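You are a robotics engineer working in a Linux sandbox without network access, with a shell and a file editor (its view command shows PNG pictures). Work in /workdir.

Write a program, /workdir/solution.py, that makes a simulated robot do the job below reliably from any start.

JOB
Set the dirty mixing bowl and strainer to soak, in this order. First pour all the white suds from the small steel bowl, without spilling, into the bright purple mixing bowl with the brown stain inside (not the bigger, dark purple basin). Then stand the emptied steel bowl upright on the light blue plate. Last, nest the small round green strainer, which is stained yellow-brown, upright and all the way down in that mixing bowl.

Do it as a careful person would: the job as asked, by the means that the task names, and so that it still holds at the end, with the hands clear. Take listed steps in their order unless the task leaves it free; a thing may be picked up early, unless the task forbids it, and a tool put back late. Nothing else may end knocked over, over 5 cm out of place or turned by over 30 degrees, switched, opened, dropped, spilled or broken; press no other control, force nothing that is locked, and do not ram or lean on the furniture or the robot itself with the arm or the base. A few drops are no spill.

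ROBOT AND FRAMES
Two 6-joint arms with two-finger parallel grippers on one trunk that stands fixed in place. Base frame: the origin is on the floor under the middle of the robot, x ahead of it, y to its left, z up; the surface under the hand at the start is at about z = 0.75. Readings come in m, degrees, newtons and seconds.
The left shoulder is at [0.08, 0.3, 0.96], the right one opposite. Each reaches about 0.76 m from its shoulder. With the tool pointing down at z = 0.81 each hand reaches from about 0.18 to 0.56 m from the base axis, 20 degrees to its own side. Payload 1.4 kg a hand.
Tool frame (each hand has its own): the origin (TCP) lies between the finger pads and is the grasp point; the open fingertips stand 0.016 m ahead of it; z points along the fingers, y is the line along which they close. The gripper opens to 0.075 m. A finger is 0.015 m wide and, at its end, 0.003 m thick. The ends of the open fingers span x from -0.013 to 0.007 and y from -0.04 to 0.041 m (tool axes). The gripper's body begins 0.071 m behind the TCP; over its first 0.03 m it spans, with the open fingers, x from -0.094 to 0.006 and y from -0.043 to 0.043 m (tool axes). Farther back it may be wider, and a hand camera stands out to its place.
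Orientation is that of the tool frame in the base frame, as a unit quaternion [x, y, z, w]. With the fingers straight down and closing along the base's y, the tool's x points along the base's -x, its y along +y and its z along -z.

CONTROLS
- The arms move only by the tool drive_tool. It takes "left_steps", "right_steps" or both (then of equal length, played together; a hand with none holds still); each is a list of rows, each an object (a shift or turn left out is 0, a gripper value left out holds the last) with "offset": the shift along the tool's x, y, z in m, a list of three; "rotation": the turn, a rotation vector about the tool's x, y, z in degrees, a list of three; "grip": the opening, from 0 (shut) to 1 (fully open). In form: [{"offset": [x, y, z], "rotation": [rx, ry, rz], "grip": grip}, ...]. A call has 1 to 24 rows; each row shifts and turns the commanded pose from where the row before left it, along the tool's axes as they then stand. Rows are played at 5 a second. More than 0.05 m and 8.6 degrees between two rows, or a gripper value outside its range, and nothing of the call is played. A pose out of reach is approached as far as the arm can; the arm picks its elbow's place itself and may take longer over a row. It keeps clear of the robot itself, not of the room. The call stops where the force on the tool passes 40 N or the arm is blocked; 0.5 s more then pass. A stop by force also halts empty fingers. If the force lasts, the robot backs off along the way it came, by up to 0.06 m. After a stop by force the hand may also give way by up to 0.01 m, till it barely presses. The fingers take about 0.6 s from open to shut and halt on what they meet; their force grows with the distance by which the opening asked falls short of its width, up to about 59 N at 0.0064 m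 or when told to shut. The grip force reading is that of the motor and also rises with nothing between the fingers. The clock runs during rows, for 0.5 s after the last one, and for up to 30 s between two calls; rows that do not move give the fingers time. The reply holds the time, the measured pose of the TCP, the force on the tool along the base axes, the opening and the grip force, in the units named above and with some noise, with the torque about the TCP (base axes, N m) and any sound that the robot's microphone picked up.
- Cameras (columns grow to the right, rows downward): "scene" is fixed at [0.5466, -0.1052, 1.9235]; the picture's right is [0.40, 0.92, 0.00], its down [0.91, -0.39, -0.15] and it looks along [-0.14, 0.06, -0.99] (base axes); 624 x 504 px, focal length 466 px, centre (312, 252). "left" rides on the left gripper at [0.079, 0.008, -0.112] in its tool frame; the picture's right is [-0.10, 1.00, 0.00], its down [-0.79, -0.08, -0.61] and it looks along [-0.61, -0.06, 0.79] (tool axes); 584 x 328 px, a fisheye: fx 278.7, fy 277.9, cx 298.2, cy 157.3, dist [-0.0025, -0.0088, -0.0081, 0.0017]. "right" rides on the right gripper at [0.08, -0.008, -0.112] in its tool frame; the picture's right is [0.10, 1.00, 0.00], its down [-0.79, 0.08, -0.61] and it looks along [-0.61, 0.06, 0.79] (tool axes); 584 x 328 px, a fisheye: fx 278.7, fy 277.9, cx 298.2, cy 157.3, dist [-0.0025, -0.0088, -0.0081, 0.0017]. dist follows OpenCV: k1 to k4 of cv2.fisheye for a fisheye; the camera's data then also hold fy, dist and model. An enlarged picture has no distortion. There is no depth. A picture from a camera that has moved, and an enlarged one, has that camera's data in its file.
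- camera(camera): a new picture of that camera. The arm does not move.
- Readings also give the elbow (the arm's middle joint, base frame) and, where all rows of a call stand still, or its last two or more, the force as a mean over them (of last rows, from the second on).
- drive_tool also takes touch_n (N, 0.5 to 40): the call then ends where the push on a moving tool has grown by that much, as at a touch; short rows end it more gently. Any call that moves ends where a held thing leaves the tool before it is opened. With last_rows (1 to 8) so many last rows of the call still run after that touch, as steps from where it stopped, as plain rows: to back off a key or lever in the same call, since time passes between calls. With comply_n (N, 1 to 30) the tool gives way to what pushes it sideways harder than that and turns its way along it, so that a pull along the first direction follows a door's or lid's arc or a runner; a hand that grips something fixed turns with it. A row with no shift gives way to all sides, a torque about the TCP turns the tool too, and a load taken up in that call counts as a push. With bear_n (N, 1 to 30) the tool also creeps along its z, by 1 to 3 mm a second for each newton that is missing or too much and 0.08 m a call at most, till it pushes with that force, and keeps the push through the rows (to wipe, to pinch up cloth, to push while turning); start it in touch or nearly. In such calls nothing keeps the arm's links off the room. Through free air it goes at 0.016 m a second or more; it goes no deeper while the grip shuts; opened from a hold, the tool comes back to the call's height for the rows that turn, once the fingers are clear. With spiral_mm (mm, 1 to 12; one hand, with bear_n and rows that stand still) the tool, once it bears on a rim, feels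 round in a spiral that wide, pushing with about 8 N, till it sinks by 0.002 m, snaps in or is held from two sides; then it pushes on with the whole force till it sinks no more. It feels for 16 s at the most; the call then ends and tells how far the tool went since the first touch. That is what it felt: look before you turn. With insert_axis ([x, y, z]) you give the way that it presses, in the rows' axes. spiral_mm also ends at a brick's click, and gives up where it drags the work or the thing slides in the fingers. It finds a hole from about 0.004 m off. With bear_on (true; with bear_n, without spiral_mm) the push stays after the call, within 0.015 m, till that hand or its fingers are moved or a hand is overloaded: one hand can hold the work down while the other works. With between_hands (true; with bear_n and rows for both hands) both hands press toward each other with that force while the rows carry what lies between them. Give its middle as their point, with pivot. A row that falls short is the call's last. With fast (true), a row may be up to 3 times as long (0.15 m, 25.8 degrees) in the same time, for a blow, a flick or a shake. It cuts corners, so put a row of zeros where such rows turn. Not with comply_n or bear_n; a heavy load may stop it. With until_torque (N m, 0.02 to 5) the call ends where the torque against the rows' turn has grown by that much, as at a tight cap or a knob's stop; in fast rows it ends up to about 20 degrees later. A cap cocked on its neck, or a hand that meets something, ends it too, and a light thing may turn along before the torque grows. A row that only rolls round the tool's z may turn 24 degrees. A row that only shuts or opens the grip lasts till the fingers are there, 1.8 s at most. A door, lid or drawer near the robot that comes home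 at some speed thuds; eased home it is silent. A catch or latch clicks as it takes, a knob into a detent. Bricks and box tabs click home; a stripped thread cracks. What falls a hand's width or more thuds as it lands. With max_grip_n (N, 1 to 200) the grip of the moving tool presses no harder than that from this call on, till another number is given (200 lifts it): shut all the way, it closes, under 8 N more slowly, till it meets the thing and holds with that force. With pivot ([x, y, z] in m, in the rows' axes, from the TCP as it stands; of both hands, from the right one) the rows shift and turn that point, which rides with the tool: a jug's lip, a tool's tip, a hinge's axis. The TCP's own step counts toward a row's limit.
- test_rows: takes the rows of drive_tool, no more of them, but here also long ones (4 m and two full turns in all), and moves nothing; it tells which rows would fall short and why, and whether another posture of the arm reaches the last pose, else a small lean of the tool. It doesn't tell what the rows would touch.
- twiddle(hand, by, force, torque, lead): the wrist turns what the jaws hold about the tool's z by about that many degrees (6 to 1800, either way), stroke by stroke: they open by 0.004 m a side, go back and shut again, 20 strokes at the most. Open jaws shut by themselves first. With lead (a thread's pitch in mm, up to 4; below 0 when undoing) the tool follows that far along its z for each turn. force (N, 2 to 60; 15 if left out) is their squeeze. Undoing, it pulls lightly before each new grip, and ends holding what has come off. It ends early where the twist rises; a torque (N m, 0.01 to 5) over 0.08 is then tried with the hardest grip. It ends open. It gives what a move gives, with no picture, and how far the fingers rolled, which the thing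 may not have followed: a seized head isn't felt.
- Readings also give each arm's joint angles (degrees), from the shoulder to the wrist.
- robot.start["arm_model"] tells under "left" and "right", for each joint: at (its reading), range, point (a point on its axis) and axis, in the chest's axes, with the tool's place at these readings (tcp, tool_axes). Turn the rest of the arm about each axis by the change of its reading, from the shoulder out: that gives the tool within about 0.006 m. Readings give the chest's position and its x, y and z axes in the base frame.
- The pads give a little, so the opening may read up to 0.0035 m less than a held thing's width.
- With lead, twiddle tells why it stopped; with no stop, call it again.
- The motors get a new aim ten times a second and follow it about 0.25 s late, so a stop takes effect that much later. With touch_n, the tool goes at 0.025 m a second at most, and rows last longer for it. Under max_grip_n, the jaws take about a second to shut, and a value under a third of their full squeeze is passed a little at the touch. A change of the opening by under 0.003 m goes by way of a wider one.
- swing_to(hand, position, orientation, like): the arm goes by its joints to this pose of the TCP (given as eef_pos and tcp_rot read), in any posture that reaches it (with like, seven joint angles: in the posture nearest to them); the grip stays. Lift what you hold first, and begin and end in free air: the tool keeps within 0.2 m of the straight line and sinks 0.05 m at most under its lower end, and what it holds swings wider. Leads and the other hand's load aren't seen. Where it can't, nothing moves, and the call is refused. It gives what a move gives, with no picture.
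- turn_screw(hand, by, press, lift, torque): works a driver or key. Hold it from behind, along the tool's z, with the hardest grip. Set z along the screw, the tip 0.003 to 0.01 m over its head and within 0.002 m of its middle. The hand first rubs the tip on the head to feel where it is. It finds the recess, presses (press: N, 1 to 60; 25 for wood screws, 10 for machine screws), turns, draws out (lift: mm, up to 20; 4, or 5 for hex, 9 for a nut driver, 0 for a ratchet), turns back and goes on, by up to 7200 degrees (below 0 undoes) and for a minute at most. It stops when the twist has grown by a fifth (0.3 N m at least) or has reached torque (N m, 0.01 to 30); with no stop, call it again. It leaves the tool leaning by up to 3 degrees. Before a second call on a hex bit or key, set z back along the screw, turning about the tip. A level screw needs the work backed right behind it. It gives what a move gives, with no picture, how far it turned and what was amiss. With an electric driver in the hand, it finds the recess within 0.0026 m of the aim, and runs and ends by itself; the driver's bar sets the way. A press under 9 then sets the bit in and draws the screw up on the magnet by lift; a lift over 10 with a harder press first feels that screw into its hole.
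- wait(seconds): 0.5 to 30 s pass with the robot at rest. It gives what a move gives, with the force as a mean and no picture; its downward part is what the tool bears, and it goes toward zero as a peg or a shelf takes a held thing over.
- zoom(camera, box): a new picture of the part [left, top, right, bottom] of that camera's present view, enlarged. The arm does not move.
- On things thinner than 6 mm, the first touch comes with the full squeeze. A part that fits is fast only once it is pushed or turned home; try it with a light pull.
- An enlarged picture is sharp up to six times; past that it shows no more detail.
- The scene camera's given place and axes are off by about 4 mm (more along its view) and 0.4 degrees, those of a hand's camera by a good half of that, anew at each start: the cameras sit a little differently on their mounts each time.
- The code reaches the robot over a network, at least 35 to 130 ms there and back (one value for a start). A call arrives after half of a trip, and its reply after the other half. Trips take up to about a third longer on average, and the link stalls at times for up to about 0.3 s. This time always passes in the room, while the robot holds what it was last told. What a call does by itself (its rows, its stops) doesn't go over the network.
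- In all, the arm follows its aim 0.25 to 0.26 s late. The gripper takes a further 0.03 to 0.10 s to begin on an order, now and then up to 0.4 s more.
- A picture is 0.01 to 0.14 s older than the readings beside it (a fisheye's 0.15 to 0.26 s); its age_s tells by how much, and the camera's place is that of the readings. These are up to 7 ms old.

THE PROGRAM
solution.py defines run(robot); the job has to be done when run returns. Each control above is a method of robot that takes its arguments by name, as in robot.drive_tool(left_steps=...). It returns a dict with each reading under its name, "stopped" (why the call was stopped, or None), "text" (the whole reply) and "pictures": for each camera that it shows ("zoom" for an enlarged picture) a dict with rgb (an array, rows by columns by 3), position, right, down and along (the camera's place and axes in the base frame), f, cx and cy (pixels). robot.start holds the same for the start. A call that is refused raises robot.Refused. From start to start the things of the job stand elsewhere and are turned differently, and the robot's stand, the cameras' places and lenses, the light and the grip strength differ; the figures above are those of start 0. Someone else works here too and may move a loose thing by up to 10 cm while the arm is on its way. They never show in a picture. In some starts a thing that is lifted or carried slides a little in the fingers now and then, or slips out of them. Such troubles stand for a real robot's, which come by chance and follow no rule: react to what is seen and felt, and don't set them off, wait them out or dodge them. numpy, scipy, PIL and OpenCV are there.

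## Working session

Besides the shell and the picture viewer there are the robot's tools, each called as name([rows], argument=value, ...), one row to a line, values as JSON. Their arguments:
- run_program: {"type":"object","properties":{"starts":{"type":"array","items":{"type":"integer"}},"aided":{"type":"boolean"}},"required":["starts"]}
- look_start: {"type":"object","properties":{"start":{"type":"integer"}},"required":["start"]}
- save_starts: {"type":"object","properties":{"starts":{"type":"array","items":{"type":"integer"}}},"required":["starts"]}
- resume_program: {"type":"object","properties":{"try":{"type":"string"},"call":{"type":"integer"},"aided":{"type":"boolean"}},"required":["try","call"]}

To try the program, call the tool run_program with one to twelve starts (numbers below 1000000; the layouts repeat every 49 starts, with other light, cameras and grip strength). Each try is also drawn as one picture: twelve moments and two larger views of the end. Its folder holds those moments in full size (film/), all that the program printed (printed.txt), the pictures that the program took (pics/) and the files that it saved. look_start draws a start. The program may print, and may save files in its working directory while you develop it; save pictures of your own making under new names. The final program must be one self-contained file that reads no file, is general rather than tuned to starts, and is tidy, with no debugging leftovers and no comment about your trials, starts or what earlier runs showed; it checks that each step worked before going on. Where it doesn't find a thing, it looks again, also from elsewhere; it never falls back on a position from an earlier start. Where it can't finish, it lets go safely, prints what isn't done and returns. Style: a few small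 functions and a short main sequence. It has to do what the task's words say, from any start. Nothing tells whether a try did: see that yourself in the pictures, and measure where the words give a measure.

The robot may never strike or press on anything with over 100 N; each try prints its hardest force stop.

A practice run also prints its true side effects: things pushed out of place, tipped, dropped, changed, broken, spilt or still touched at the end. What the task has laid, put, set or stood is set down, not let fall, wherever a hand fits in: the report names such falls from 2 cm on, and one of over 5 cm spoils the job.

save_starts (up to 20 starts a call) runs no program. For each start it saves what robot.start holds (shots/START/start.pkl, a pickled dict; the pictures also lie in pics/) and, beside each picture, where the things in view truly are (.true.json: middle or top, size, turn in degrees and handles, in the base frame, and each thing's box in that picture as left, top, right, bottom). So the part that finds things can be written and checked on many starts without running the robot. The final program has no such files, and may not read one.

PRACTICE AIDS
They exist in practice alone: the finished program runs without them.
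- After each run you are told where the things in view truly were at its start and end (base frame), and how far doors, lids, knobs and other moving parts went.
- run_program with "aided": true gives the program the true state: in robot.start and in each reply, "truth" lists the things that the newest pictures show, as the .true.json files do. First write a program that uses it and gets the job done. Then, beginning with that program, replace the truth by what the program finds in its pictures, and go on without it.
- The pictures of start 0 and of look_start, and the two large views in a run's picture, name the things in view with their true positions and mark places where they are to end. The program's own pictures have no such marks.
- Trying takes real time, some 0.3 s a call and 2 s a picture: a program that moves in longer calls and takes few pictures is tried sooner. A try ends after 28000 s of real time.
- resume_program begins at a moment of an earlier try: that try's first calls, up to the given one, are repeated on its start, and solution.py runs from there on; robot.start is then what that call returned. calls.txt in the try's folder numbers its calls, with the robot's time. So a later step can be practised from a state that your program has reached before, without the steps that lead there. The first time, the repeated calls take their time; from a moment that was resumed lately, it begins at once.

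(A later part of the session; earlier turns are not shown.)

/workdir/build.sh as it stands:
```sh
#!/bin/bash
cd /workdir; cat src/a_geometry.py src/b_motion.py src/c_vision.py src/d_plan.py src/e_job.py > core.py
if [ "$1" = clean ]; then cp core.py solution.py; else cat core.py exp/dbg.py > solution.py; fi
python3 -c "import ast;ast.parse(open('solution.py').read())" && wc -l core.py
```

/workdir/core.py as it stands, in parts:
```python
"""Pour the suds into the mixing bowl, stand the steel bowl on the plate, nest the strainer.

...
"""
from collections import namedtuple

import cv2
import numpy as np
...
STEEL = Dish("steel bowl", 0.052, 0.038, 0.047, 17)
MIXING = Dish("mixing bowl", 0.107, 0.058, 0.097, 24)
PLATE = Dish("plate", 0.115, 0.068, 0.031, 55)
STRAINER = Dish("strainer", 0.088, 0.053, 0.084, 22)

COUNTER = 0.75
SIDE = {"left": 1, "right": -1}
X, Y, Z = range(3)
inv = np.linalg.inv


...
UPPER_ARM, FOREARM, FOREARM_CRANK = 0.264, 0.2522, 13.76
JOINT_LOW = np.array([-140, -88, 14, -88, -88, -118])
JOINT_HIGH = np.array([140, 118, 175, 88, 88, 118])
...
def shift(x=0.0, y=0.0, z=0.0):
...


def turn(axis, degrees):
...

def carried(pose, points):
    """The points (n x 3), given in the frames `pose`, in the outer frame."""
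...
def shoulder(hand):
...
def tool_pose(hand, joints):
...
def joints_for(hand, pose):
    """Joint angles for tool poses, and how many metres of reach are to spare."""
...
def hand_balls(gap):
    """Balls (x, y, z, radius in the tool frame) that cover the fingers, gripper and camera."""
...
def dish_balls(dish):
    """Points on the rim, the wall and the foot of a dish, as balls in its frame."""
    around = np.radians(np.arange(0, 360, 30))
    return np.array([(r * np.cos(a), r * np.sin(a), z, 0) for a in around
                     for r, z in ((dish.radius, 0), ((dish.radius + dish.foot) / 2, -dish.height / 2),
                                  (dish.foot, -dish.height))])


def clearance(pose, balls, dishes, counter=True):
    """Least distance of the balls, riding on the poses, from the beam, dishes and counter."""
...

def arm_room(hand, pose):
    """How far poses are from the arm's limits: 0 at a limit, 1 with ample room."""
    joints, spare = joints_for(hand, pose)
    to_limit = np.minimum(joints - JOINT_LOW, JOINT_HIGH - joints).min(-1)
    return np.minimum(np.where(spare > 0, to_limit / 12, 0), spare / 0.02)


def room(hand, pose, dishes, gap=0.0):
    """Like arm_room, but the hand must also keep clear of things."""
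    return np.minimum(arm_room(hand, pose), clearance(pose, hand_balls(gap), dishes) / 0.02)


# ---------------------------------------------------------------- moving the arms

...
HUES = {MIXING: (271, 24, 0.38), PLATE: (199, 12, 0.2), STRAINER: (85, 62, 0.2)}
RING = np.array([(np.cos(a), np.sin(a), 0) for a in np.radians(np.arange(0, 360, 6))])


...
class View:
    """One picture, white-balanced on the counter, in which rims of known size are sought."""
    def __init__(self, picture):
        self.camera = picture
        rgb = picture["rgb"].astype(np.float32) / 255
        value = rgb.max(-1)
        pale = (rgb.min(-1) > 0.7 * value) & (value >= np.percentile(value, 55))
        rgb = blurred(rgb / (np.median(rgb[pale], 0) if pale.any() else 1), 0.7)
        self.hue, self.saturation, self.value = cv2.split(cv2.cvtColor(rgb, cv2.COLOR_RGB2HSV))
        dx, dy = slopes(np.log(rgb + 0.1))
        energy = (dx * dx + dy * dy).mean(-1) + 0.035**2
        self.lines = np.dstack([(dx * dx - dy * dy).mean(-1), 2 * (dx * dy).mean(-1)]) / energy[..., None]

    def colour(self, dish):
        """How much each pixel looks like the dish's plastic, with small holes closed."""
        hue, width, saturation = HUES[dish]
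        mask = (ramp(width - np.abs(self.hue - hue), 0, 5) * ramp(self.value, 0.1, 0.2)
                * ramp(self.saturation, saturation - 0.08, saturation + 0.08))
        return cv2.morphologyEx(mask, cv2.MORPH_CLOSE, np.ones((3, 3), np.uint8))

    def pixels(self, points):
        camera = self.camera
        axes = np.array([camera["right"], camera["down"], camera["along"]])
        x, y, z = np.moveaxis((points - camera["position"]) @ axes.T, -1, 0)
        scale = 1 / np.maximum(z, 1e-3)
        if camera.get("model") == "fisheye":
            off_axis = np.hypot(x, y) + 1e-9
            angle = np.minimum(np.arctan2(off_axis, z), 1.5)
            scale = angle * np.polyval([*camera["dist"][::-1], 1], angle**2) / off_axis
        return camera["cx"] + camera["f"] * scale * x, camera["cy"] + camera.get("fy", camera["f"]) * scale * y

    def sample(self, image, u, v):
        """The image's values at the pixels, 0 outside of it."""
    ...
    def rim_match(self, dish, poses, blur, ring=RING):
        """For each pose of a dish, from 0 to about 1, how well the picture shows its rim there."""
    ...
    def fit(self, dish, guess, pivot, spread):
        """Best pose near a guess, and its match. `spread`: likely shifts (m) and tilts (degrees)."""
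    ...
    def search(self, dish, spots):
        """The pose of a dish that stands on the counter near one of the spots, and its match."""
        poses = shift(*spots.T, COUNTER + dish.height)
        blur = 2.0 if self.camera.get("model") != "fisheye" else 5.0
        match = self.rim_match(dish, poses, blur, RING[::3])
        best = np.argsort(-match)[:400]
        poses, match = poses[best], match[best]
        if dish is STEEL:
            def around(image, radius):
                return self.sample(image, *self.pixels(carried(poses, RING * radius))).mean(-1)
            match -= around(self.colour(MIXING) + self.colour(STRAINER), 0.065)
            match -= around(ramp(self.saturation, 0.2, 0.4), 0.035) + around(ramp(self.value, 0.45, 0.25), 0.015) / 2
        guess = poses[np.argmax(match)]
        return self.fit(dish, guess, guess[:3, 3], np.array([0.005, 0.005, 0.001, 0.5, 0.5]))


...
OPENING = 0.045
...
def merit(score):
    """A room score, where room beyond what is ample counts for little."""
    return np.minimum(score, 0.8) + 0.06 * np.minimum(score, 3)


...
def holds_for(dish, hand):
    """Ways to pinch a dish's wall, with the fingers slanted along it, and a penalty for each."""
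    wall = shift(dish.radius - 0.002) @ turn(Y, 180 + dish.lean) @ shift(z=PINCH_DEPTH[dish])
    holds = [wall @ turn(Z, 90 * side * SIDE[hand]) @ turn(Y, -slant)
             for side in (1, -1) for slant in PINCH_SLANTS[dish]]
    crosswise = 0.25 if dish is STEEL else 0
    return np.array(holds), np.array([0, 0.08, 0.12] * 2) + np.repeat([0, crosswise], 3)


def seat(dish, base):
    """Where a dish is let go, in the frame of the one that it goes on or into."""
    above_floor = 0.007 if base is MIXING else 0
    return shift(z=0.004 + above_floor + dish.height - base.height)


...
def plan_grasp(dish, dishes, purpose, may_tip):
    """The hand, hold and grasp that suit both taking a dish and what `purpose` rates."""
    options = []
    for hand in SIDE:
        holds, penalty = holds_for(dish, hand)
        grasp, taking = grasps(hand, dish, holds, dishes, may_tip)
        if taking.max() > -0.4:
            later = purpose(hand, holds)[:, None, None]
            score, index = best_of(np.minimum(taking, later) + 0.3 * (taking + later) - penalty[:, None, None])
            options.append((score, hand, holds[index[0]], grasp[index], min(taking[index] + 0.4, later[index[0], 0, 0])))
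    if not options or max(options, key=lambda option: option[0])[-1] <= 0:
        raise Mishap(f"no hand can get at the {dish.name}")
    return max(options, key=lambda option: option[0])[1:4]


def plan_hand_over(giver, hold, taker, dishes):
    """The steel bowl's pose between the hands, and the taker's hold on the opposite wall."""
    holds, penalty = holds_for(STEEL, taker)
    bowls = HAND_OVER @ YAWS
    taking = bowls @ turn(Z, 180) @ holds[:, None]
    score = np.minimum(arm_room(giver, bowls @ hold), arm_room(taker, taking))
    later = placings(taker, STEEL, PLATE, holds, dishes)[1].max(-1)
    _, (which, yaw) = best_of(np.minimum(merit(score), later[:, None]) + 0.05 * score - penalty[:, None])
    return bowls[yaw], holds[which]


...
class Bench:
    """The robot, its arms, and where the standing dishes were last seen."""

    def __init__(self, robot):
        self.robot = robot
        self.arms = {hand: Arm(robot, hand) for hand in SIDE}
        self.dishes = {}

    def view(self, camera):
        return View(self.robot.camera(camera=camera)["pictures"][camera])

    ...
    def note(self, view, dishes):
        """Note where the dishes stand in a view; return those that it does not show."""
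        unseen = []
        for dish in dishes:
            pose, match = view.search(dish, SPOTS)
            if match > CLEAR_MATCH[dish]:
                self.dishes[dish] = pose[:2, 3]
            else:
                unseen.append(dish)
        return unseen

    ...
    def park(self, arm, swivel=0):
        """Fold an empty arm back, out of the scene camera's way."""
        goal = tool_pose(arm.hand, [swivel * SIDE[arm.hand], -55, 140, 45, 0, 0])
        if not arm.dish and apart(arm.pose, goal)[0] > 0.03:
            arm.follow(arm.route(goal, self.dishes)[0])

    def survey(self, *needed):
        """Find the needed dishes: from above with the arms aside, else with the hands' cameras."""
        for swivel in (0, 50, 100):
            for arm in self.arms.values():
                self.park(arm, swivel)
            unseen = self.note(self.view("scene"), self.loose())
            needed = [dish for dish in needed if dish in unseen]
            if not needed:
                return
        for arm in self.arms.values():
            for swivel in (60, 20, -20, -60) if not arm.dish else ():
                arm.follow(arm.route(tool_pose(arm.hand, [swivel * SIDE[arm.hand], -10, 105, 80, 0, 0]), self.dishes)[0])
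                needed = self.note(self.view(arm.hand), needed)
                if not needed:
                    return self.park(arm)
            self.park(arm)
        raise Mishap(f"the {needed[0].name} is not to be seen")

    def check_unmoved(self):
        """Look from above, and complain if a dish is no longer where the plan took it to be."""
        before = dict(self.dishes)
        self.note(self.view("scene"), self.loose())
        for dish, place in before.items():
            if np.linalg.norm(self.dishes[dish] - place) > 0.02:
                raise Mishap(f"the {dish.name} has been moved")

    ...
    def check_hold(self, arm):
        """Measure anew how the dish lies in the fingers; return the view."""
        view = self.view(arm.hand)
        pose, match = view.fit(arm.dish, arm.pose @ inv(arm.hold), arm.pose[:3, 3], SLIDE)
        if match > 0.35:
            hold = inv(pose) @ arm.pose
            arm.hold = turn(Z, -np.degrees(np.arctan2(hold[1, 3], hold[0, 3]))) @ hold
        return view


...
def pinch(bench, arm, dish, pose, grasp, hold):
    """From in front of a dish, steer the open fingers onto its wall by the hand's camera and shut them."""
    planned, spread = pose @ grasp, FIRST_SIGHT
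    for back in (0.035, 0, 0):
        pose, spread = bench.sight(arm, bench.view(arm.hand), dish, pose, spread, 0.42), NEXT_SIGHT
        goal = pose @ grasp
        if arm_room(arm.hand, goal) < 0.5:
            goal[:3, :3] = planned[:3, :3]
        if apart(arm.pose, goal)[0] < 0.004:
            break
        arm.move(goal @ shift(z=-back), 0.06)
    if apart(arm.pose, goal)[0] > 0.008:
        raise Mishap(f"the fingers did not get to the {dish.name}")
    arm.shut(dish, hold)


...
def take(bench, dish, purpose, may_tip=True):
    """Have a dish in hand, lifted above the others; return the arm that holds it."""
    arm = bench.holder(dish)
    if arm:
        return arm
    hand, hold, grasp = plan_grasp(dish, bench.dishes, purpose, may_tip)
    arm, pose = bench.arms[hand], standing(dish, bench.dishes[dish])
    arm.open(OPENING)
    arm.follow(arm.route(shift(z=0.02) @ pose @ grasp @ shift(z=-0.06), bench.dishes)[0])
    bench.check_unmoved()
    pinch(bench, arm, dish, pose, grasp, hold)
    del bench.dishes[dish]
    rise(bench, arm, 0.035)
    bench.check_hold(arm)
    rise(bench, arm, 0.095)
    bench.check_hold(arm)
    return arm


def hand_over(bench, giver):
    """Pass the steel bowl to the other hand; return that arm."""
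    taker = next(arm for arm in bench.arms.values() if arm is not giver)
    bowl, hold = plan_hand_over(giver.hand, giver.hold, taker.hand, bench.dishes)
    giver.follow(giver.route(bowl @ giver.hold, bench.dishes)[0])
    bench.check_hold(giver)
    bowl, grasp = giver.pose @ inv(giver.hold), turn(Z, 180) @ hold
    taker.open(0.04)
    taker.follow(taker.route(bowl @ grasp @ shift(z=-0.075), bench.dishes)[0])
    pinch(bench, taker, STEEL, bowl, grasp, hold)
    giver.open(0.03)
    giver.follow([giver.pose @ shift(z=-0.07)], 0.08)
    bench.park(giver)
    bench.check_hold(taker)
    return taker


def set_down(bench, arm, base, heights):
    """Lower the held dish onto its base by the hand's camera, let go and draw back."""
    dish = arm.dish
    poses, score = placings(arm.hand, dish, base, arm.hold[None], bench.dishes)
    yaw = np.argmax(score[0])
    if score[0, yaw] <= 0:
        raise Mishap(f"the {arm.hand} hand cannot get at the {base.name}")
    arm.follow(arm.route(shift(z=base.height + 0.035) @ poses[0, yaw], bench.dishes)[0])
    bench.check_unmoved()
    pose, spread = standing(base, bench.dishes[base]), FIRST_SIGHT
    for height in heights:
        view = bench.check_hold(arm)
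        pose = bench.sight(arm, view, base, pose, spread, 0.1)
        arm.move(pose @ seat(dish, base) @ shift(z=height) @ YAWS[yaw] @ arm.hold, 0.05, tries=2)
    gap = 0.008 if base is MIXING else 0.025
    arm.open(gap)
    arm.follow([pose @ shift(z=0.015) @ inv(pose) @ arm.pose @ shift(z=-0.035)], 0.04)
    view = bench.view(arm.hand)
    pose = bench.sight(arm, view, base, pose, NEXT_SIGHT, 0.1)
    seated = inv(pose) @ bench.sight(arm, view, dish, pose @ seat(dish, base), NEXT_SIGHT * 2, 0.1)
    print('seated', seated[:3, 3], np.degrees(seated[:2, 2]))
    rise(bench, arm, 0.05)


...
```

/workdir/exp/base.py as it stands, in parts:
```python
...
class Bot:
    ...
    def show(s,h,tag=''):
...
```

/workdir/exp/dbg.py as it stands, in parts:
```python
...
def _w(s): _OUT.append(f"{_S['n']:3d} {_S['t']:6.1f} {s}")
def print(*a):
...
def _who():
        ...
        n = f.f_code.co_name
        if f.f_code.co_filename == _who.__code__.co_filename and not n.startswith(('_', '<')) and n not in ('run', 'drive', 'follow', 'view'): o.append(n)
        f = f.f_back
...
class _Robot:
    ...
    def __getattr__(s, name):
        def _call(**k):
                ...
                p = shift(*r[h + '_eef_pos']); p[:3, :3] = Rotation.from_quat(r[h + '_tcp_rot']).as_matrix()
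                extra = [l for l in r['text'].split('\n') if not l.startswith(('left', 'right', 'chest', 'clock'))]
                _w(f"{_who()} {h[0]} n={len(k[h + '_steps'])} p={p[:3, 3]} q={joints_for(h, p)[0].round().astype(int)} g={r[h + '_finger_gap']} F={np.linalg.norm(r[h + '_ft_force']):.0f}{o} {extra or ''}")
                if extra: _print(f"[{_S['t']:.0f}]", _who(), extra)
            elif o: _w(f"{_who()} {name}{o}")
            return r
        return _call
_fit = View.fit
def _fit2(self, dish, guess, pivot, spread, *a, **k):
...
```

```bash
cd /workdir; cp -r src src_v1; python3 - <<'EOF'
import re
p='src/a_geometry.py'; s=open(p).read()
old=s[s.index('def arm_room'):s.index('def room(')]
new='''def arm_room(hand, pose):
    """How far poses are from the arm's limits and from folding onto itself: 0 at a limit, 1 with ample room."""
    joints, spare = joints_for(hand, pose)
    to_limit = np.minimum(joints - JOINT_LOW, JOINT_HIGH - joints).min(-1)
    upper_arm = shoulder(hand) @ turn(Z, joints[..., 0]) @ shift(0.02) @ turn(Y, joints[..., 1])
    balls = hand_balls(OPENING)[[0, 7, 15, -1]]
    points = carried(inv(upper_arm) @ pose, balls[:, :3])
    points[..., 2] -= np.clip(points[..., 2], 0, UPPER_ARM)
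    to_upper_arm = (np.linalg.norm(points, axis=-1) - balls[:, 3]).min(-1) - 0.045
    return np.minimum.reduce([np.where(spare > 0, to_limit / 12, 0), spare / 0.02, to_upper_arm / 0.02])


'''
s=s.replace(old,new).replace('COUNTER = 0.75\n','COUNTER = 0.75\nOPENING = 0.045\n')
open(p,'w').write(s)

p='src/c_vision.py'; s=open(p).read()
s=s.replace('''        self.camera = picture
''','''        self.camera, self.close_up = picture, picture.get("model") == "fisheye"
''')
s=s.replace('''with small holes closed."""''','''with stains and holes closed."""''')
s=s.replace('''        return cv2.morphologyEx(mask, cv2.MORPH_CLOSE, np.ones((3, 3), np.uint8))''','''        patch = cv2.getStructuringElement(cv2.MORPH_ELLIPSE, (25, 25)) if self.close_up else np.ones((3, 3), np.uint8)
        return cv2.morphologyEx(mask, cv2.MORPH_CLOSE, patch)''')
s=s.replace('''        if camera.get("model") == "fisheye":''','''        if self.close_up:''')
s=s.replace('''        blur = 2.0 if self.camera.get("model") != "fisheye" else 5.0
        match = self.rim_match(dish, poses, blur, RING[::3])''','''        match = self.rim_match(dish, poses, 5 if self.close_up else 2, RING[::3])''')
s=s.replace('''    def colour(self, dish):''','''    @cache
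    def colour(self, dish):''')
open(p,'w').write(s)
p='src/a_geometry.py'; s=open(p).read()
s=s.replace('from collections import namedtuple\n','from collections import namedtuple\nfrom functools import lru_cache\n')
open(p,'w').write(s)
p='src/c_vision.py'; s=open(p).read().replace('@cache','@lru_cache(4)'); open(p,'w').write(s)
EOF
cat > src/b_motion.py <<'EOF'


# ---------------------------------------------------------------- moving the arms

class Mishap(Exception):
    """A step did not go as it should."""


def apart(a, b):
    """Distance (m) and angle (degrees) between poses."""
    step = inv(a) @ b
    cosine = (np.trace(step[..., :3, :3], axis1=-2, axis2=-1) - 1) / 2
    return np.linalg.norm(step[..., :3, 3], axis=-1), np.degrees(np.arccos(np.clip(cosine, -1, 1)))


def paced(path, speed, spin):
    """Poses, one for each row, that ease along a path at up to `speed` m/s or `spin` degrees/s."""
    length, angle = apart(path[:-1], path[1:])
    effort = np.r_[0, np.cumsum(5 * np.maximum(length / speed, angle / spin) + 1e-6)]
    time = np.linspace(0, 1, int(1.4 * effort[-1]) + 3)
    eased = np.clip(time - 0.4 * np.sin(2 * np.pi * time) / (2 * np.pi), 0, 1) * effort[-1]
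    poses = shift(*(np.interp(eased, effort, path[:, axis, 3]) for axis in range(3)))
    poses[:, :3, :3] = Slerp(effort, Rotation.from_matrix(path[:, :3, :3]))(eased).as_matrix()
    return poses


def rows_through(poses):
    return [{"offset": step[:3, 3].tolist(),
             "rotation": Rotation.from_matrix(step[:3, :3]).as_rotvec(degrees=True).tolist()}
            for step in inv(poses[:-1]) @ poses[1:]]


def levelled(poses, hold):
    """The tool poses, turned just enough to keep the held dish upright."""
    up = (poses @ inv(hold))[..., :3, 2].reshape(-1, 3)
    righting = Rotation.from_quat(np.c_[up[:, 1], -up[:, 0], 0 * up[:, 0], 1 + up[:, 2]]).as_matrix()
    poses = poses.copy()
    poses[..., :3, :3] = righting.reshape(poses.shape[:-2] + (3, 3)) @ poses[..., :3, :3]
    return poses


class Arm:
    """One arm, with the dish that it holds and how."""

    def __init__(self, robot, hand):
        self.robot, self.hand = robot, hand
        self.dish = self.hold = None
        self.read(robot.start)

    def read(self, reply):
        self.pose = shift(*reply[f"{self.hand}_eef_pos"])
        self.pose[:3, :3] = Rotation.from_quat(reply[f"{self.hand}_tcp_rot"]).as_matrix()
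        self.gap = reply[f"{self.hand}_finger_gap"]

    def dish_pose(self):
        return self.pose @ inv(self.hold)

    def drive(self, rows):
        reply = self.robot.drive_tool(**{f"{self.hand}_steps": rows})
        self.read(reply)
        if self.dish and self.gap < 0.0007:
            name, self.dish = self.dish.name, None
            raise Mishap(f"the {name} is not in the {self.hand} hand")
        if reply["stopped"]:
            raise Mishap(f"the {self.hand} arm was stopped: {reply['stopped']}")

    def open(self, gap):
        self.dish = None
        self.drive([{"grip": min(gap / 0.075, 1)}, {}])

    def shut(self, dish, hold):
        self.dish, self.hold = dish, hold
        self.drive([{"grip": 0}, {}])

    def follow(self, path, speed=0.2, spin=40):
        poses = paced(np.array([self.pose, *path]), speed, spin)
        for first in range(0, len(poses) - 1, 23):
            part = poses[first:first + 24]
            self.drive(rows_through(part) + [{}])
            distance, angle = apart(self.pose, part[-1])
            if distance > 0.04 or angle > 15:
                raise Mishap(f"the {self.hand} arm fell short of its way")

    def move(self, goal, speed=0.06, tries=3):
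        """Go straight to a pose, and make up for what the soft joints fall short."""
        for _ in range(tries):
            self.follow([goal], speed)
            distance, angle = apart(self.pose, goal)
            if distance < 0.0025 and angle < 2:
                break

    def reaches(self, path):
        poses = np.array([self.pose, *path])
        poses = poses[np.linspace(0, len(path), min(len(poses), 25)).round().astype(int)]
        return "fall short" not in self.robot.test_rows(**{f"{self.hand}_steps": rows_through(poses)})["text"]

    def follow_one_of(self, paths, *pace):
        """Follow the first of the paths that the robot allows."""
        self.follow(next((path for path in paths if self.reaches(path)), paths[0]), *pace)

    def room_along(self, paths, dishes, counter=True):
        """How much room the arm, the hand and its load have at each pose of the paths."""
        balls = hand_balls(self.gap)
        if self.dish:
            load = dish_balls(self.dish)
            balls = np.vstack([balls, np.c_[carried(inv(self.hold), load[:, :3]), load[:, 3]]])
        return np.minimum(arm_room(self.hand, paths), clearance(paths, balls, dishes, counter) / 0.025)

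    def routes(self, goal, dishes, level=False):
        """Paths by the joints to a pose, more or less arched to clear the dishes: the roomiest first."""
        start, end = joints_for(self.hand, np.array([self.pose, goal]))[0]
        part = np.linspace(0, 1, 41)[:, None]
        arch = np.sin(np.pi * part) ** 0.7 * [0, -1, 0, 0, 0, 0]
        paths = tool_pose(self.hand, [start + part * (end - start) + k * arch for k in (0, 4, 8, 14, 22, 32)])
        if level:
            paths[:, :-1] = levelled(paths[:, :-1], self.hold)
        free = self.room_along(paths, dishes)
        score = np.minimum(free[:, 2:-2], 1).min(-1) + np.minimum(free, 1.5).mean(-1) - 0.02 * np.arange(6)
        return paths[np.argsort(-score)]

    def travel(self, goal, dishes):
        self.follow_one_of(self.routes(goal, dishes))

    def rise(self, height, dishes):
        """Go up, leaning away from whatever is in the way."""
        leans = np.array([(0, 0)] + [(r * x, r * y) for r in (0.3, 0.6, 1.5) for x, y, _ in RING[::5]])
        steps = height * np.array([0.3, 0.65, 1])
        paths = shift(leans[:, :1] * steps, leans[:, 1:] * steps, steps) @ self.pose
        free = np.minimum(self.room_along(paths, dishes, counter=False), 1)
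        score = free.mean(-1) + free.min(-1) - 0.2 * np.hypot(*leans.T)
        self.follow_one_of(paths[np.argsort(-score)], 0.08)
EOF
python3 - <<'EOF'
p='/workdir/src/c_vision.py'; s=open(p).read()
l='RING = np.array([(np.cos(a), np.sin(a), 0) for a in np.radians(np.arange(0, 360, 6))])\n'
s=s.replace(l,''); open(p,'w').write(s)
p='/workdir/src/a_geometry.py'; s=open(p).read()
s=s.replace('inv = np.linalg.inv\n', l+'inv = np.linalg.inv\n')
s=s.replace('''    around = np.radians(np.arange(0, 360, 30))
    return np.array([(r * np.cos(a), r * np.sin(a), z, 0) for a in around
''','''    return np.array([(r * x, r * y, z, 0) for x, y, _ in RING[::5]
''')
open(p,'w').write(s)
EOF
cat > src/d_plan.py <<'EOF'


# ---------------------------------------------------------------- choosing holds and poses

YAWS = turn(Z, np.arange(0, 360, 10))
PINCH_DEPTH = {STEEL: 0.010, STRAINER: 0.002}
PINCH_SLANTS = {STEEL: (32, 22, 42), STRAINER: (15, 0, 30)}
POUR_TILTS = np.linspace(0, 100, 21)
HAND_OVER = shift(0.45, 0, 0.97)
AMPLE = 0.8


def without(dishes, *left_out):
    return {dish: place for dish, place in dishes.items() if dish not in left_out}


def standing(dish, place):
    return shift(place[0], place[1], COUNTER + dish.height)


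def merit(score):
    """A room score, where room beyond what is ample counts for little."""
    return np.minimum(score, AMPLE) + 0.06 * np.minimum(score, 3)


def holds_for(dish, hand):
    """Ways to pinch a dish's wall, with the fingers slanted along it, and a penalty for each."""
    wall = shift(dish.radius - 0.002) @ turn(Y, 180 + dish.lean) @ shift(z=PINCH_DEPTH[dish])
    holds = [wall @ turn(Z, 90 * side * SIDE[hand]) @ turn(Y, -slant)
             for side in (1, -1) for slant in PINCH_SLANTS[dish]]
    crosswise = 0.25 if dish is STEEL else 0
    return np.array(holds), np.array([0, 0.08, 0.12] * 2) + np.repeat([0, crosswise], 3)


def seat(dish, base):
    """Where a dish is let go, in the frame of the one that it goes on or into."""
    room_for_finger = 0.007 if base is MIXING else 0
    return shift(z=0.004 + room_for_finger + dish.height - base.height)


def placings(hand, target, holds, others, hover):
    """Tool poses (holds x yaws) that bring a dish down to a target from `hover` above, and their merits."""
    poses = target @ YAWS @ holds[:, None]
    steps = np.array([poses, poses @ shift(z=-0.05), shift(z=hover) @ poses])
    return poses, merit(room(hand, steps, others, 0.03).min(0)) + 0.03 * np.minimum(arm_room(hand, poses), 3)


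def placings_on(hand, dish, base, holds, dishes):
    target = standing(base, dishes[base]) @ seat(dish, base)
    return placings(hand, target, holds, without(dishes, dish, base), base.height + 0.03)


def pours(hand, holds, dishes, tilts):
    """Paths (ways x tilts) that tip the steel bowl about its lip, and their merits (holds x ways)."""
    lips = np.array([180, 150, 210, 120, 240])
    height = MIXING.height + np.interp(tilts, [0, 25, 60, 90], [0.078, 0.06, 0.03, 0.022])
    tipping = shift(-0.008, 0, COUNTER + height) @ turn(Y, tilts) @ shift(-STEEL.radius)
    paths = shift(*dishes[MIXING]) @ YAWS[:, None, None] @ tipping @ turn(Z, lips)[:, None]
    score = room(hand, paths @ holds[:, None, None, None], without(dishes, STEEL)).min(-1)
    return paths.reshape(-1, len(tilts), 4, 4), (merit(score) - 0.001 * np.abs(lips - 180)).reshape(len(holds), -1)


def grasps(dish, dishes, purpose, tips):
    """The best ways to take a standing dish for a purpose: hand, hold, and tool pose in the dish's frame.

    To reach farther, the hand may come in flatter than the wall, by `tips` degrees: shutting then
    tips the dish up. The dish's place is only roughly known as yet, so this takes spare room.
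    """
    body = hand_balls(OPENING)
    body = body[body[:, 2] < -0.03]
    options = []
    for hand in SIDE:
        holds, penalty = holds_for(dish, hand)
        flatter = shift(dish.radius) @ turn(Y, tips) @ shift(-dish.radius)
        grasp = YAWS[:, None] @ flatter @ holds[:, None, None] @ shift(z=0.0001 * tips)
        steps = standing(dish, dishes[dish]) @ np.array([grasp, grasp @ shift(z=-0.06)])
        free = np.minimum(arm_room(hand, steps), clearance(steps, body, without(dishes, dish)) / 0.025).min(0)
        if free.max() > 0:
            now, later = merit(free - 0.4) - 0.006 * tips, purpose(hand, holds)[:, None, None]
            score = np.minimum(now, later) + 0.3 * (now + later) - penalty[:, None, None]
            options += [(score[i], hand, holds[i[0]], grasp[i]) for i in zip(*np.nonzero((free > 0) & (later > 0)))]
    return [option[1:] for option in sorted(options, key=lambda option: -option[0])[:40]]


def meeting(giver, hold, taker, dishes):
    """The steel bowl's pose between the hands, and the taker's hold on the opposite wall."""
    holds, penalty = holds_for(STEEL, taker)
    bowls = HAND_OVER @ YAWS
    free = np.minimum(arm_room(giver, bowls @ hold), arm_room(taker, bowls @ turn(Z, 180) @ holds[:, None]))
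    later = placings_on(taker, STEEL, PLATE, holds, dishes)[1].max(-1)
    score = np.minimum(merit(free), later[:, None]) + 0.05 * free - penalty[:, None]
    which, yaw = np.unravel_index(np.argmax(score), score.shape)
    return bowls[yaw], holds[which]
EOF
cat > src/e_job.py <<'EOF'


# ---------------------------------------------------------------- keeping track of the counter

SPOTS = np.mgrid[-0.1:0.95:0.006, -0.7:0.7:0.006].reshape(2, -1).T
CLEAR_MATCH = {STEEL: 0.5, MIXING: 0.35, PLATE: 0.33, STRAINER: 0.4}
FIRST_SIGHT = np.array([0.012, 0.012, 0.008, 3.5, 3.5])
NEXT_SIGHT = np.array([0.005, 0.005, 0.004, 1.5, 1.5])
FROM_ABOVE = np.array([0.012, 0.012, 0.002, 1.5, 1.5])
LINED_UP = np.array([0.003, 0.003, 0.008, 3.5, 3.5])
SLIDE = np.array([0.003, 0.006, 0.005, 6, 4])


class Bench:
    """The robot, its arms, and where the standing dishes were last seen."""

    def __init__(self, robot):
        self.robot = robot
        self.arms = [Arm(robot, hand) for hand in SIDE]
        self.dishes, self.taken_from = {}, {}
        self.emptied, self.misses = False, 0
        self.note(View(robot.start["pictures"]["scene"]), self.loose())

    def view(self, camera):
        return View(self.robot.camera(camera=camera)["pictures"][camera])

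    def holder(self, dish):
        return next((arm for arm in self.arms if arm.dish is dish), None)

    def loose(self):
        return [dish for dish in (STEEL, MIXING, PLATE, STRAINER) if not self.holder(dish)]

    def note(self, view, dishes):
        """Note where the dishes stand in a view; return those that it does not show."""
        unseen = []
        for dish in dishes:
            pose, match = view.search(dish, SPOTS)
            if match > CLEAR_MATCH[dish]:
                self.dishes[dish] = pose[:2, 3]
            else:
                unseen.append(dish)
        return unseen

    def park(self, arm, swivel=0):
        """Fold an empty arm back, out of the scene camera's way."""
        goal = tool_pose(arm.hand, [swivel * SIDE[arm.hand], -55, 140, 45, 0, 0])
        if not arm.dish and apart(arm.pose, goal)[0] > 0.03:
            arm.travel(goal, self.dishes)

    def swing_aside(self, arm):
        """Swing an arm a little outward about its shoulder, which keeps its load level."""
        if arm.dish:
            axis = shoulder(arm.hand)
            angle = np.degrees(0.13 / np.linalg.norm((arm.pose - axis)[:2, 3])) * SIDE[arm.hand]
            arm.follow(axis @ turn(Z, np.linspace(0, angle, 6)) @ inv(axis) @ arm.pose, 0.1)

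    def survey(self, *needed):
        """Find the needed dishes: from above with the arms aside, else with the hands' cameras."""
        for swivel in (0, 50, 100):
            for arm in self.arms:
                self.park(arm, swivel)
                if swivel:
                    self.swing_aside(arm)
            view = self.view("scene")
            needed = [dish for dish in self.note(view, self.loose()) if dish in needed]
            if not needed:
                return view
        for arm in [arm for arm in self.arms if not arm.dish]:
            for swivel in (60, 20, -20, -60):
                arm.travel(tool_pose(arm.hand, [swivel * SIDE[arm.hand], -10, 105, 80, 0, 0]), self.dishes)
                needed = self.note(self.view(arm.hand), needed)
                if not needed:
                    break
            self.park(arm)
            if not needed:
                return view
        raise Mishap(f"the {needed[0].name} is not to be seen")

    def check_unmoved(self):
        """Look from above, and complain if a dish is no longer where the plan took it to be."""
        before, view = dict(self.dishes), self.view("scene")
        self.note(view, self.loose())
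        for dish, place in before.items():
            if np.linalg.norm(self.dishes[dish] - place) > 0.02:
                raise Mishap(f"the {dish.name} has been moved")
        return view

    def line_up(self, arm, base):
        """Where the arm's readings must put its load to have it over a dish, and how well that is known."""
        held = arm.dish_pose()
        seen, match = self.check_unmoved().fit(arm.dish, held, held[:3, 3], FROM_ABOVE)
        if match < 0.5:
            return self.dishes[base], FIRST_SIGHT
        return self.dishes[base] + (held - seen)[:2, 3], LINED_UP

    def check_hold(self, arm):
        """Measure anew how the dish lies in the fingers; return the view."""
        view = self.view(arm.hand)
        pose, match = view.fit(arm.dish, arm.dish_pose(), arm.pose[:3, 3], SLIDE)
        if match > 0.35:
            hold = inv(pose) @ arm.pose
            arm.hold = turn(Z, -np.degrees(np.arctan2(hold[1, 3], hold[0, 3]))) @ hold
        return view


# ---------------------------------------------------------------- handling a dish

def sight(view, dish, guess, pivot, spread, least):
    """A dish's pose as a hand sees it, which takes out the errors of that arm's readings."""
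    pose, match = view.fit(dish, guess, pivot[:3, 3], spread)
    if match < least:
        raise Mishap(f"the hand does not see the {dish.name} where it should be")
    return pose


def pinch(bench, arm, dish, pose, grasp, hold):
    """From in front of a dish, steer the open fingers onto its wall by the hand's camera and shut them."""
    planned, spread = pose @ grasp, FIRST_SIGHT
    for back in (0.035, 0, 0, 0):
        pose, spread = sight(bench.view(arm.hand), dish, pose, arm.pose, spread, 0.42), NEXT_SIGHT
        goal = pose @ grasp
        if arm_room(arm.hand, goal) < 0.5:
            goal[:3, :3] = planned[:3, :3]
        if apart(arm.pose, goal)[0] < 0.004:
            break
        arm.move(goal @ shift(z=-back))
    if apart(arm.pose, goal)[0] > 0.008:
        raise Mishap(f"the fingers did not get to the {dish.name}")
    arm.shut(dish, hold)


def take(bench, dish, purpose, tips=(0, 10, 20, 30, 40)):
    """Have a dish in hand, lifted above the others; return the arm that holds it."""
    if bench.holder(dish):
        return bench.holder(dish)
    pose = standing(dish, bench.dishes[dish])
    for hand, hold, grasp in grasps(dish, bench.dishes, purpose, np.array(tips)):
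        arm = next(arm for arm in bench.arms if arm.hand == hand)
        path = arm.routes(shift(z=0.02) @ pose @ grasp @ shift(z=-0.06), bench.dishes)[0]
        if arm.reaches([*path[::2], pose @ grasp]):
            break
    else:
        raise Mishap(f"no hand can get at the {dish.name}")
    arm.open(OPENING)
    arm.follow(path)
    bench.check_unmoved()
    pinch(bench, arm, dish, pose, grasp, hold)
    bench.taken_from[dish] = bench.dishes.pop(dish)
    for height in (0.035, 0.095):
        arm.rise(height, bench.dishes)
        bench.check_hold(arm)
    return arm


def hand_over(bench, giver):
    """Pass the steel bowl to the other hand; return that arm."""
    taker = next(arm for arm in bench.arms if arm is not giver)
    bowl, hold = meeting(giver.hand, giver.hold, taker.hand, bench.dishes)
    giver.travel(bowl @ giver.hold, bench.dishes)
    bench.check_hold(giver)
    bowl, grasp = giver.dish_pose(), turn(Z, 180) @ hold
    taker.open(0.04)
    taker.travel(bowl @ grasp @ shift(z=-0.075), bench.dishes)
    pinch(bench, taker, STEEL, bowl, grasp, hold)
    giver.open(0.03)
    giver.follow([giver.pose @ shift(z=-0.07)], 0.08)
    bench.park(giver)
    bench.check_hold(taker)
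    return taker


def let_go(bench, arm, place, gap):
    """Open the fingers and draw them out of the dish."""
    bench.dishes[arm.dish] = place
    arm.open(gap)
    arm.follow([shift(z=0.015) @ arm.pose @ shift(z=-0.035)], 0.04)


def set_down(bench, arm, base, heights, gap):
    """Lower the held dish onto its base by the hand's camera, let go and draw back."""
    dish = arm.dish
    poses, score = placings_on(arm.hand, dish, base, arm.hold[None], bench.dishes)
    yaw = np.argmax(score[0])
    if score[0, yaw] <= 0:
        raise Mishap(f"the {arm.hand} hand cannot get at the {base.name}")
    arm.travel(shift(z=base.height + 0.035) @ poses[0, yaw], bench.dishes)
    view = bench.check_hold(arm)
    place, spread = bench.line_up(arm, base)
    for height in heights:
        pose = sight(view, base, standing(base, place), arm.dish_pose(), spread, 0.15)
        arm.move(pose @ seat(dish, base) @ shift(z=height) @ YAWS[yaw] @ arm.hold, 0.05, tries=2)
        view = bench.check_hold(arm)
    let_go(bench, arm, bench.dishes[base], gap)
    view = bench.view(arm.hand)
    pose = sight(view, base, pose, arm.pose, NEXT_SIGHT, 0.15)
    seated = inv(pose) @ sight(view, dish, pose @ seat(dish, base), arm.pose, 2 * NEXT_SIGHT, 0.3)
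    print('seated', seated[:3, 3], np.degrees(seated[:2, 2]))
    arm.rise(0.05, bench.dishes)


def put_back(bench, arm):
    """Set the held dish down on the counter where it was taken from."""
    place = bench.taken_from[arm.dish]
    poses, score = placings(arm.hand, standing(arm.dish, place), arm.hold[None], bench.dishes, 0.12)
    goal = poses[0, np.argmax(score[0])]
    arm.follow_one_of(arm.routes(shift(z=0.12) @ goal, bench.dishes, level=True), 0.1, 30)
    arm.move(goal, tries=2)
    let_go(bench, arm, place, 0.025)
    arm.rise(0.05, bench.dishes)


def back_off(bench):
    """After a mishap: draw empty hands back from the dishes, and hold loads upright and high."""
    for arm in sorted(bench.arms, key=lambda arm: bool(arm.dish)):
        if arm.dish:
            height = COUNTER + MIXING.height + arm.dish.height + 0.03 - arm.pose[2, 3]
            if height > 0.01:
                arm.rise(height, bench.dishes)
            arm.follow([levelled(arm.pose, arm.hold)], 0.08, 25)
        elif arm.pose[2, 3] < 0.98:
            arm.open(max(arm.gap, 0.02))
            arm.follow_one_of([[arm.pose @ shift(z=-back)] for back in (0.05, 0.025, 0)], 0.08)
            arm.rise(0.04, bench.dishes)


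# ---------------------------------------------------------------- the job

def pour_suds(bench):
    bench.survey(STEEL, MIXING)
    arm = take(bench, STEEL, lambda hand, holds: pours(hand, holds, bench.dishes, POUR_TILTS[::4])[1].max(-1), [0])
    paths, (score,) = pours(arm.hand, arm.hold[None], bench.dishes, POUR_TILTS)
    options = []
    for way in np.argsort(-score)[:12]:
        carry = arm.routes(paths[way, 0] @ arm.hold, bench.dishes, level=True)
        free = arm.room_along(carry[0], bench.dishes).min()
        options.append((min(score[way], free) + score[way] - 0.001 * apart(arm.pose, carry[0, -1])[1], paths[way], carry))
    _, path, carry = max(options, key=lambda option: option[0])
    planned = bench.dishes[MIXING]
    arm.follow_one_of(carry, 0.1, 30)
    bench.check_hold(arm)
    path = shift(*(bench.line_up(arm, MIXING)[0] - planned)) @ path
    arm.follow(path[:3] @ arm.hold, 0.06, 14)
    bench.check_unmoved()
    for part, spin in ((path[3:11], 14), (path[11:], 18)):
        arm.follow(part @ arm.hold, 0.06, spin)
        bench.check_hold(arm)
    arm.read(bench.robot.wait(seconds=2))
    bench.emptied = arm.dish_pose()[2, 2] < np.cos(np.radians(88))
    arm.follow(path[::-1] @ arm.hold)


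def suds_are_poured(bench):
    """The steel bowl was tipped right over, and from above white covers the mixing bowl's stain."""
    for _ in range(3 if bench.emptied else 0):
        view = bench.survey(MIXING)
        floor = carried(shift(*bench.dishes[MIXING], COUNTER + 0.015), np.vstack([RING * 0.02, RING * 0.04]))
        saturation, value = view.sample(np.dstack([view.saturation, view.value]), *view.pixels(floor)).T
        white, stain = np.mean((saturation < 0.2) & (value > 0.6)), np.mean((saturation > 0.25) & (value > 0.3))
        print('white', white, 'stain', stain)
        if white > max(stain, 0.15):
            return True
        for arm in bench.arms:
            bench.swing_aside(arm)
    return False


def stand_on_plate(bench):
    def placing(hand, holds):
        return placings_on(hand, STEEL, PLATE, holds, bench.dishes)[1].max(-1)

    arm = take(bench, STEEL, lambda hand, holds: np.maximum(placing(hand, holds), 0.5))
    if placing(arm.hand, arm.hold[None])[0] < AMPLE:
        arm = hand_over(bench, arm)
    set_down(bench, arm, PLATE, (0.03, 0.012, 0), 0.025)


def nest_strainer(bench):
    arm = take(bench, STRAINER, lambda hand, holds: placings_on(hand, STRAINER, MIXING, holds, bench.dishes)[1].max(-1))
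    set_down(bench, arm, MIXING, (0.07, 0.025, 0.01, 0), 0.008)


def rests_on(bench, dish, base, within):
    """With the hands clear, the dish shows a level, round rim over the middle of its base."""
    bench.survey(dish, base)
    return not bench.holder(dish) and np.linalg.norm(bench.dishes[dish] - bench.dishes[base]) < within


STEPS = [
    ("pour the suds into the mixing bowl", pour_suds, suds_are_poured),
    ("stand the steel bowl on the plate", stand_on_plate, lambda bench: rests_on(bench, STEEL, PLATE, 0.028)),
    ("nest the strainer in the mixing bowl", nest_strainer, lambda bench: rests_on(bench, STRAINER, MIXING, 0.012)),
]


def attempt(bench, action, *arguments):
    """What the action returns, or False after a mishap."""
    try:
        return action(bench, *arguments)
    except (Mishap, bench.robot.Refused) as mishap:
        print(f"Mishap: {mishap}")
        if action is not back_off:
            attempt(bench, back_off)
        return False


def accomplish(bench, step, is_done):
    ready = attempt(bench, is_done)
    for _ in range(6):
        if ready:
            break
        attempt(bench, step)
        ready = attempt(bench, is_done)
    return ready


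def run(robot):
    bench = Bench(robot)
    for arm in bench.arms:
        attempt(bench, lambda bench: arm.rise(0.05, bench.dishes))
    for index, (_, step, is_done) in enumerate(STEPS):
        if not accomplish(bench, step, is_done):
            for arm in bench.arms:
                if arm.dish:
                    attempt(bench, put_back, arm)
            print("Not done:", "; ".join(name for name, _, _ in STEPS[index:]))
            return
    print("Done.")
EOF
python3 - <<'EOF'
p='/workdir/exp/dbg.py'; s=open(p).read()
s=s.replace("if not l.startswith(('left', 'right', 'chest', 'clock'))]", "if not l.startswith(('left_', 'right_', 'chest', 'clock')) and 'joints allow' not in l]")
s=s.replace("            elif o: _w", "            elif name == 'test_rows':\n                if 'short' in r['text']: _w(f\"{_who()} TEST {r['text'][:150]}\")\n            elif o: _w")
s=s.replace("('run', 'drive', 'follow', 'view')","('run', 'drive', 'follow', 'view', 'attempt', 'accomplish', 'follow_one_of', 'note', 'reaches')")
s=s.replace("_fit = View.fit", "_fit = View.fit")
open(p,'w').write(s)
EOF
./build.sh; python3 -c "
import core as c, numpy as np
print(c.hand_balls(0.045)[[0,7,15,-1]])
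for q in ([0,-55,140,45,0,0],[0,-52,164,29,0,-15],[0,-10,105,80,0,0],[8,18,130,0,-18,58]): print(c.arm_room('right',c.tool_pose('right',q)))"
```

```text
795 core.py
[[ 0.      0.0245  0.011   0.006 ]
 [-0.07    0.0485 -0.063   0.014 ]
 [-0.07   -0.0485 -0.063   0.014 ]
 [ 0.087   0.     -0.122   0.025 ]]
-0.36839933216614545
-0.5399914016693149
0.666617550374216
3.7504983712213495
```

```bash
cd /workdir; sed -i 's/\[\[0, 7, 15, -1\]\]/[[0, 7, 8, 15, -1]]/' src/a_geometry.py; ./build.sh; python3 -c "
import core as c, numpy as np
np.set_printoptions(precision=3,suppress=True)
for q in ([0,-55,140,45,0,0],[0,-55,135,40,0,0],[0,-55,130,45,0,0],[0,-60,135,35,0,0],[0,-60,130,40,0,0],[0,-55,140,30,0,0]): P=c.tool_pose('right',q); print(q,c.arm_room('right',P),P[:3,3])"
```

```text
795 core.py
[0, -55, 140, 45, 0, 0] -0.36839933216614545 [ 0.258 -0.3    1.004]
[0, -55, 135, 40, 0, 0] 1.2737945999714346 [ 0.281 -0.3    1.055]
[0, -55, 130, 45, 0, 0] 1.8026622487296229 [ 0.271 -0.3    1.075]
[0, -60, 135, 35, 0, 0] 1.8685893268963172 [ 0.283 -0.3    1.09 ]
[0, -60, 130, 40, 0, 0] 2.3341391526351702 [ 0.272 -0.3    1.109]
[0, -55, 140, 30, 0, 0] 1.4026815626919409 [ 0.302 -0.3    1.051]
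```

```bash
cd /workdir; sed -i 's/SIDE\[arm.hand\], -55, 140, 45, 0, 0\]/SIDE[arm.hand], -58, 133, 43, 0, 0]/; s/elif arm.pose\[2, 3\] < 0.98/elif arm.pose[2, 3] < 1.04/' src/e_job.py; ./build.sh
cat > tools/rep.py <<'EOF'
"""rep.py batch : one line per run from the trace"""
import sys, glob, re, numpy as np
for run in sorted(glob.glob(f'/workdir/runs/{sys.argv[1]}*'), key=lambda r: (r.split('/')[-1][:3], int(r.split('start')[-1]))):
    try: T = open(run + '/trace.txt').read().split('\n')
    except FileNotFoundError: print(run, 'no trace'); continue
    z = {'steel': [], 'strai': []}; F = 0
    for l in T:
        m = re.search(r'check_hold (steel|strai).* tcp r=\S+ z=(\S+)', l)
        if m: z[m.group(1)].append(int(m.group(2)))
        m = re.search(r' F=(\d+)', l)
        if m: F = max(F, int(m.group(1)))
    print(run.split('/')[-1], 'F', F, 'z', ' '.join(map(str, z['steel'])), '|', ' '.join(map(str, z['strai'])), 'TEST' * any('TEST' in l for l in T), 'REACH' * any('out of reach' in l for l in T))
EOF
```

```text
795 core.py
```

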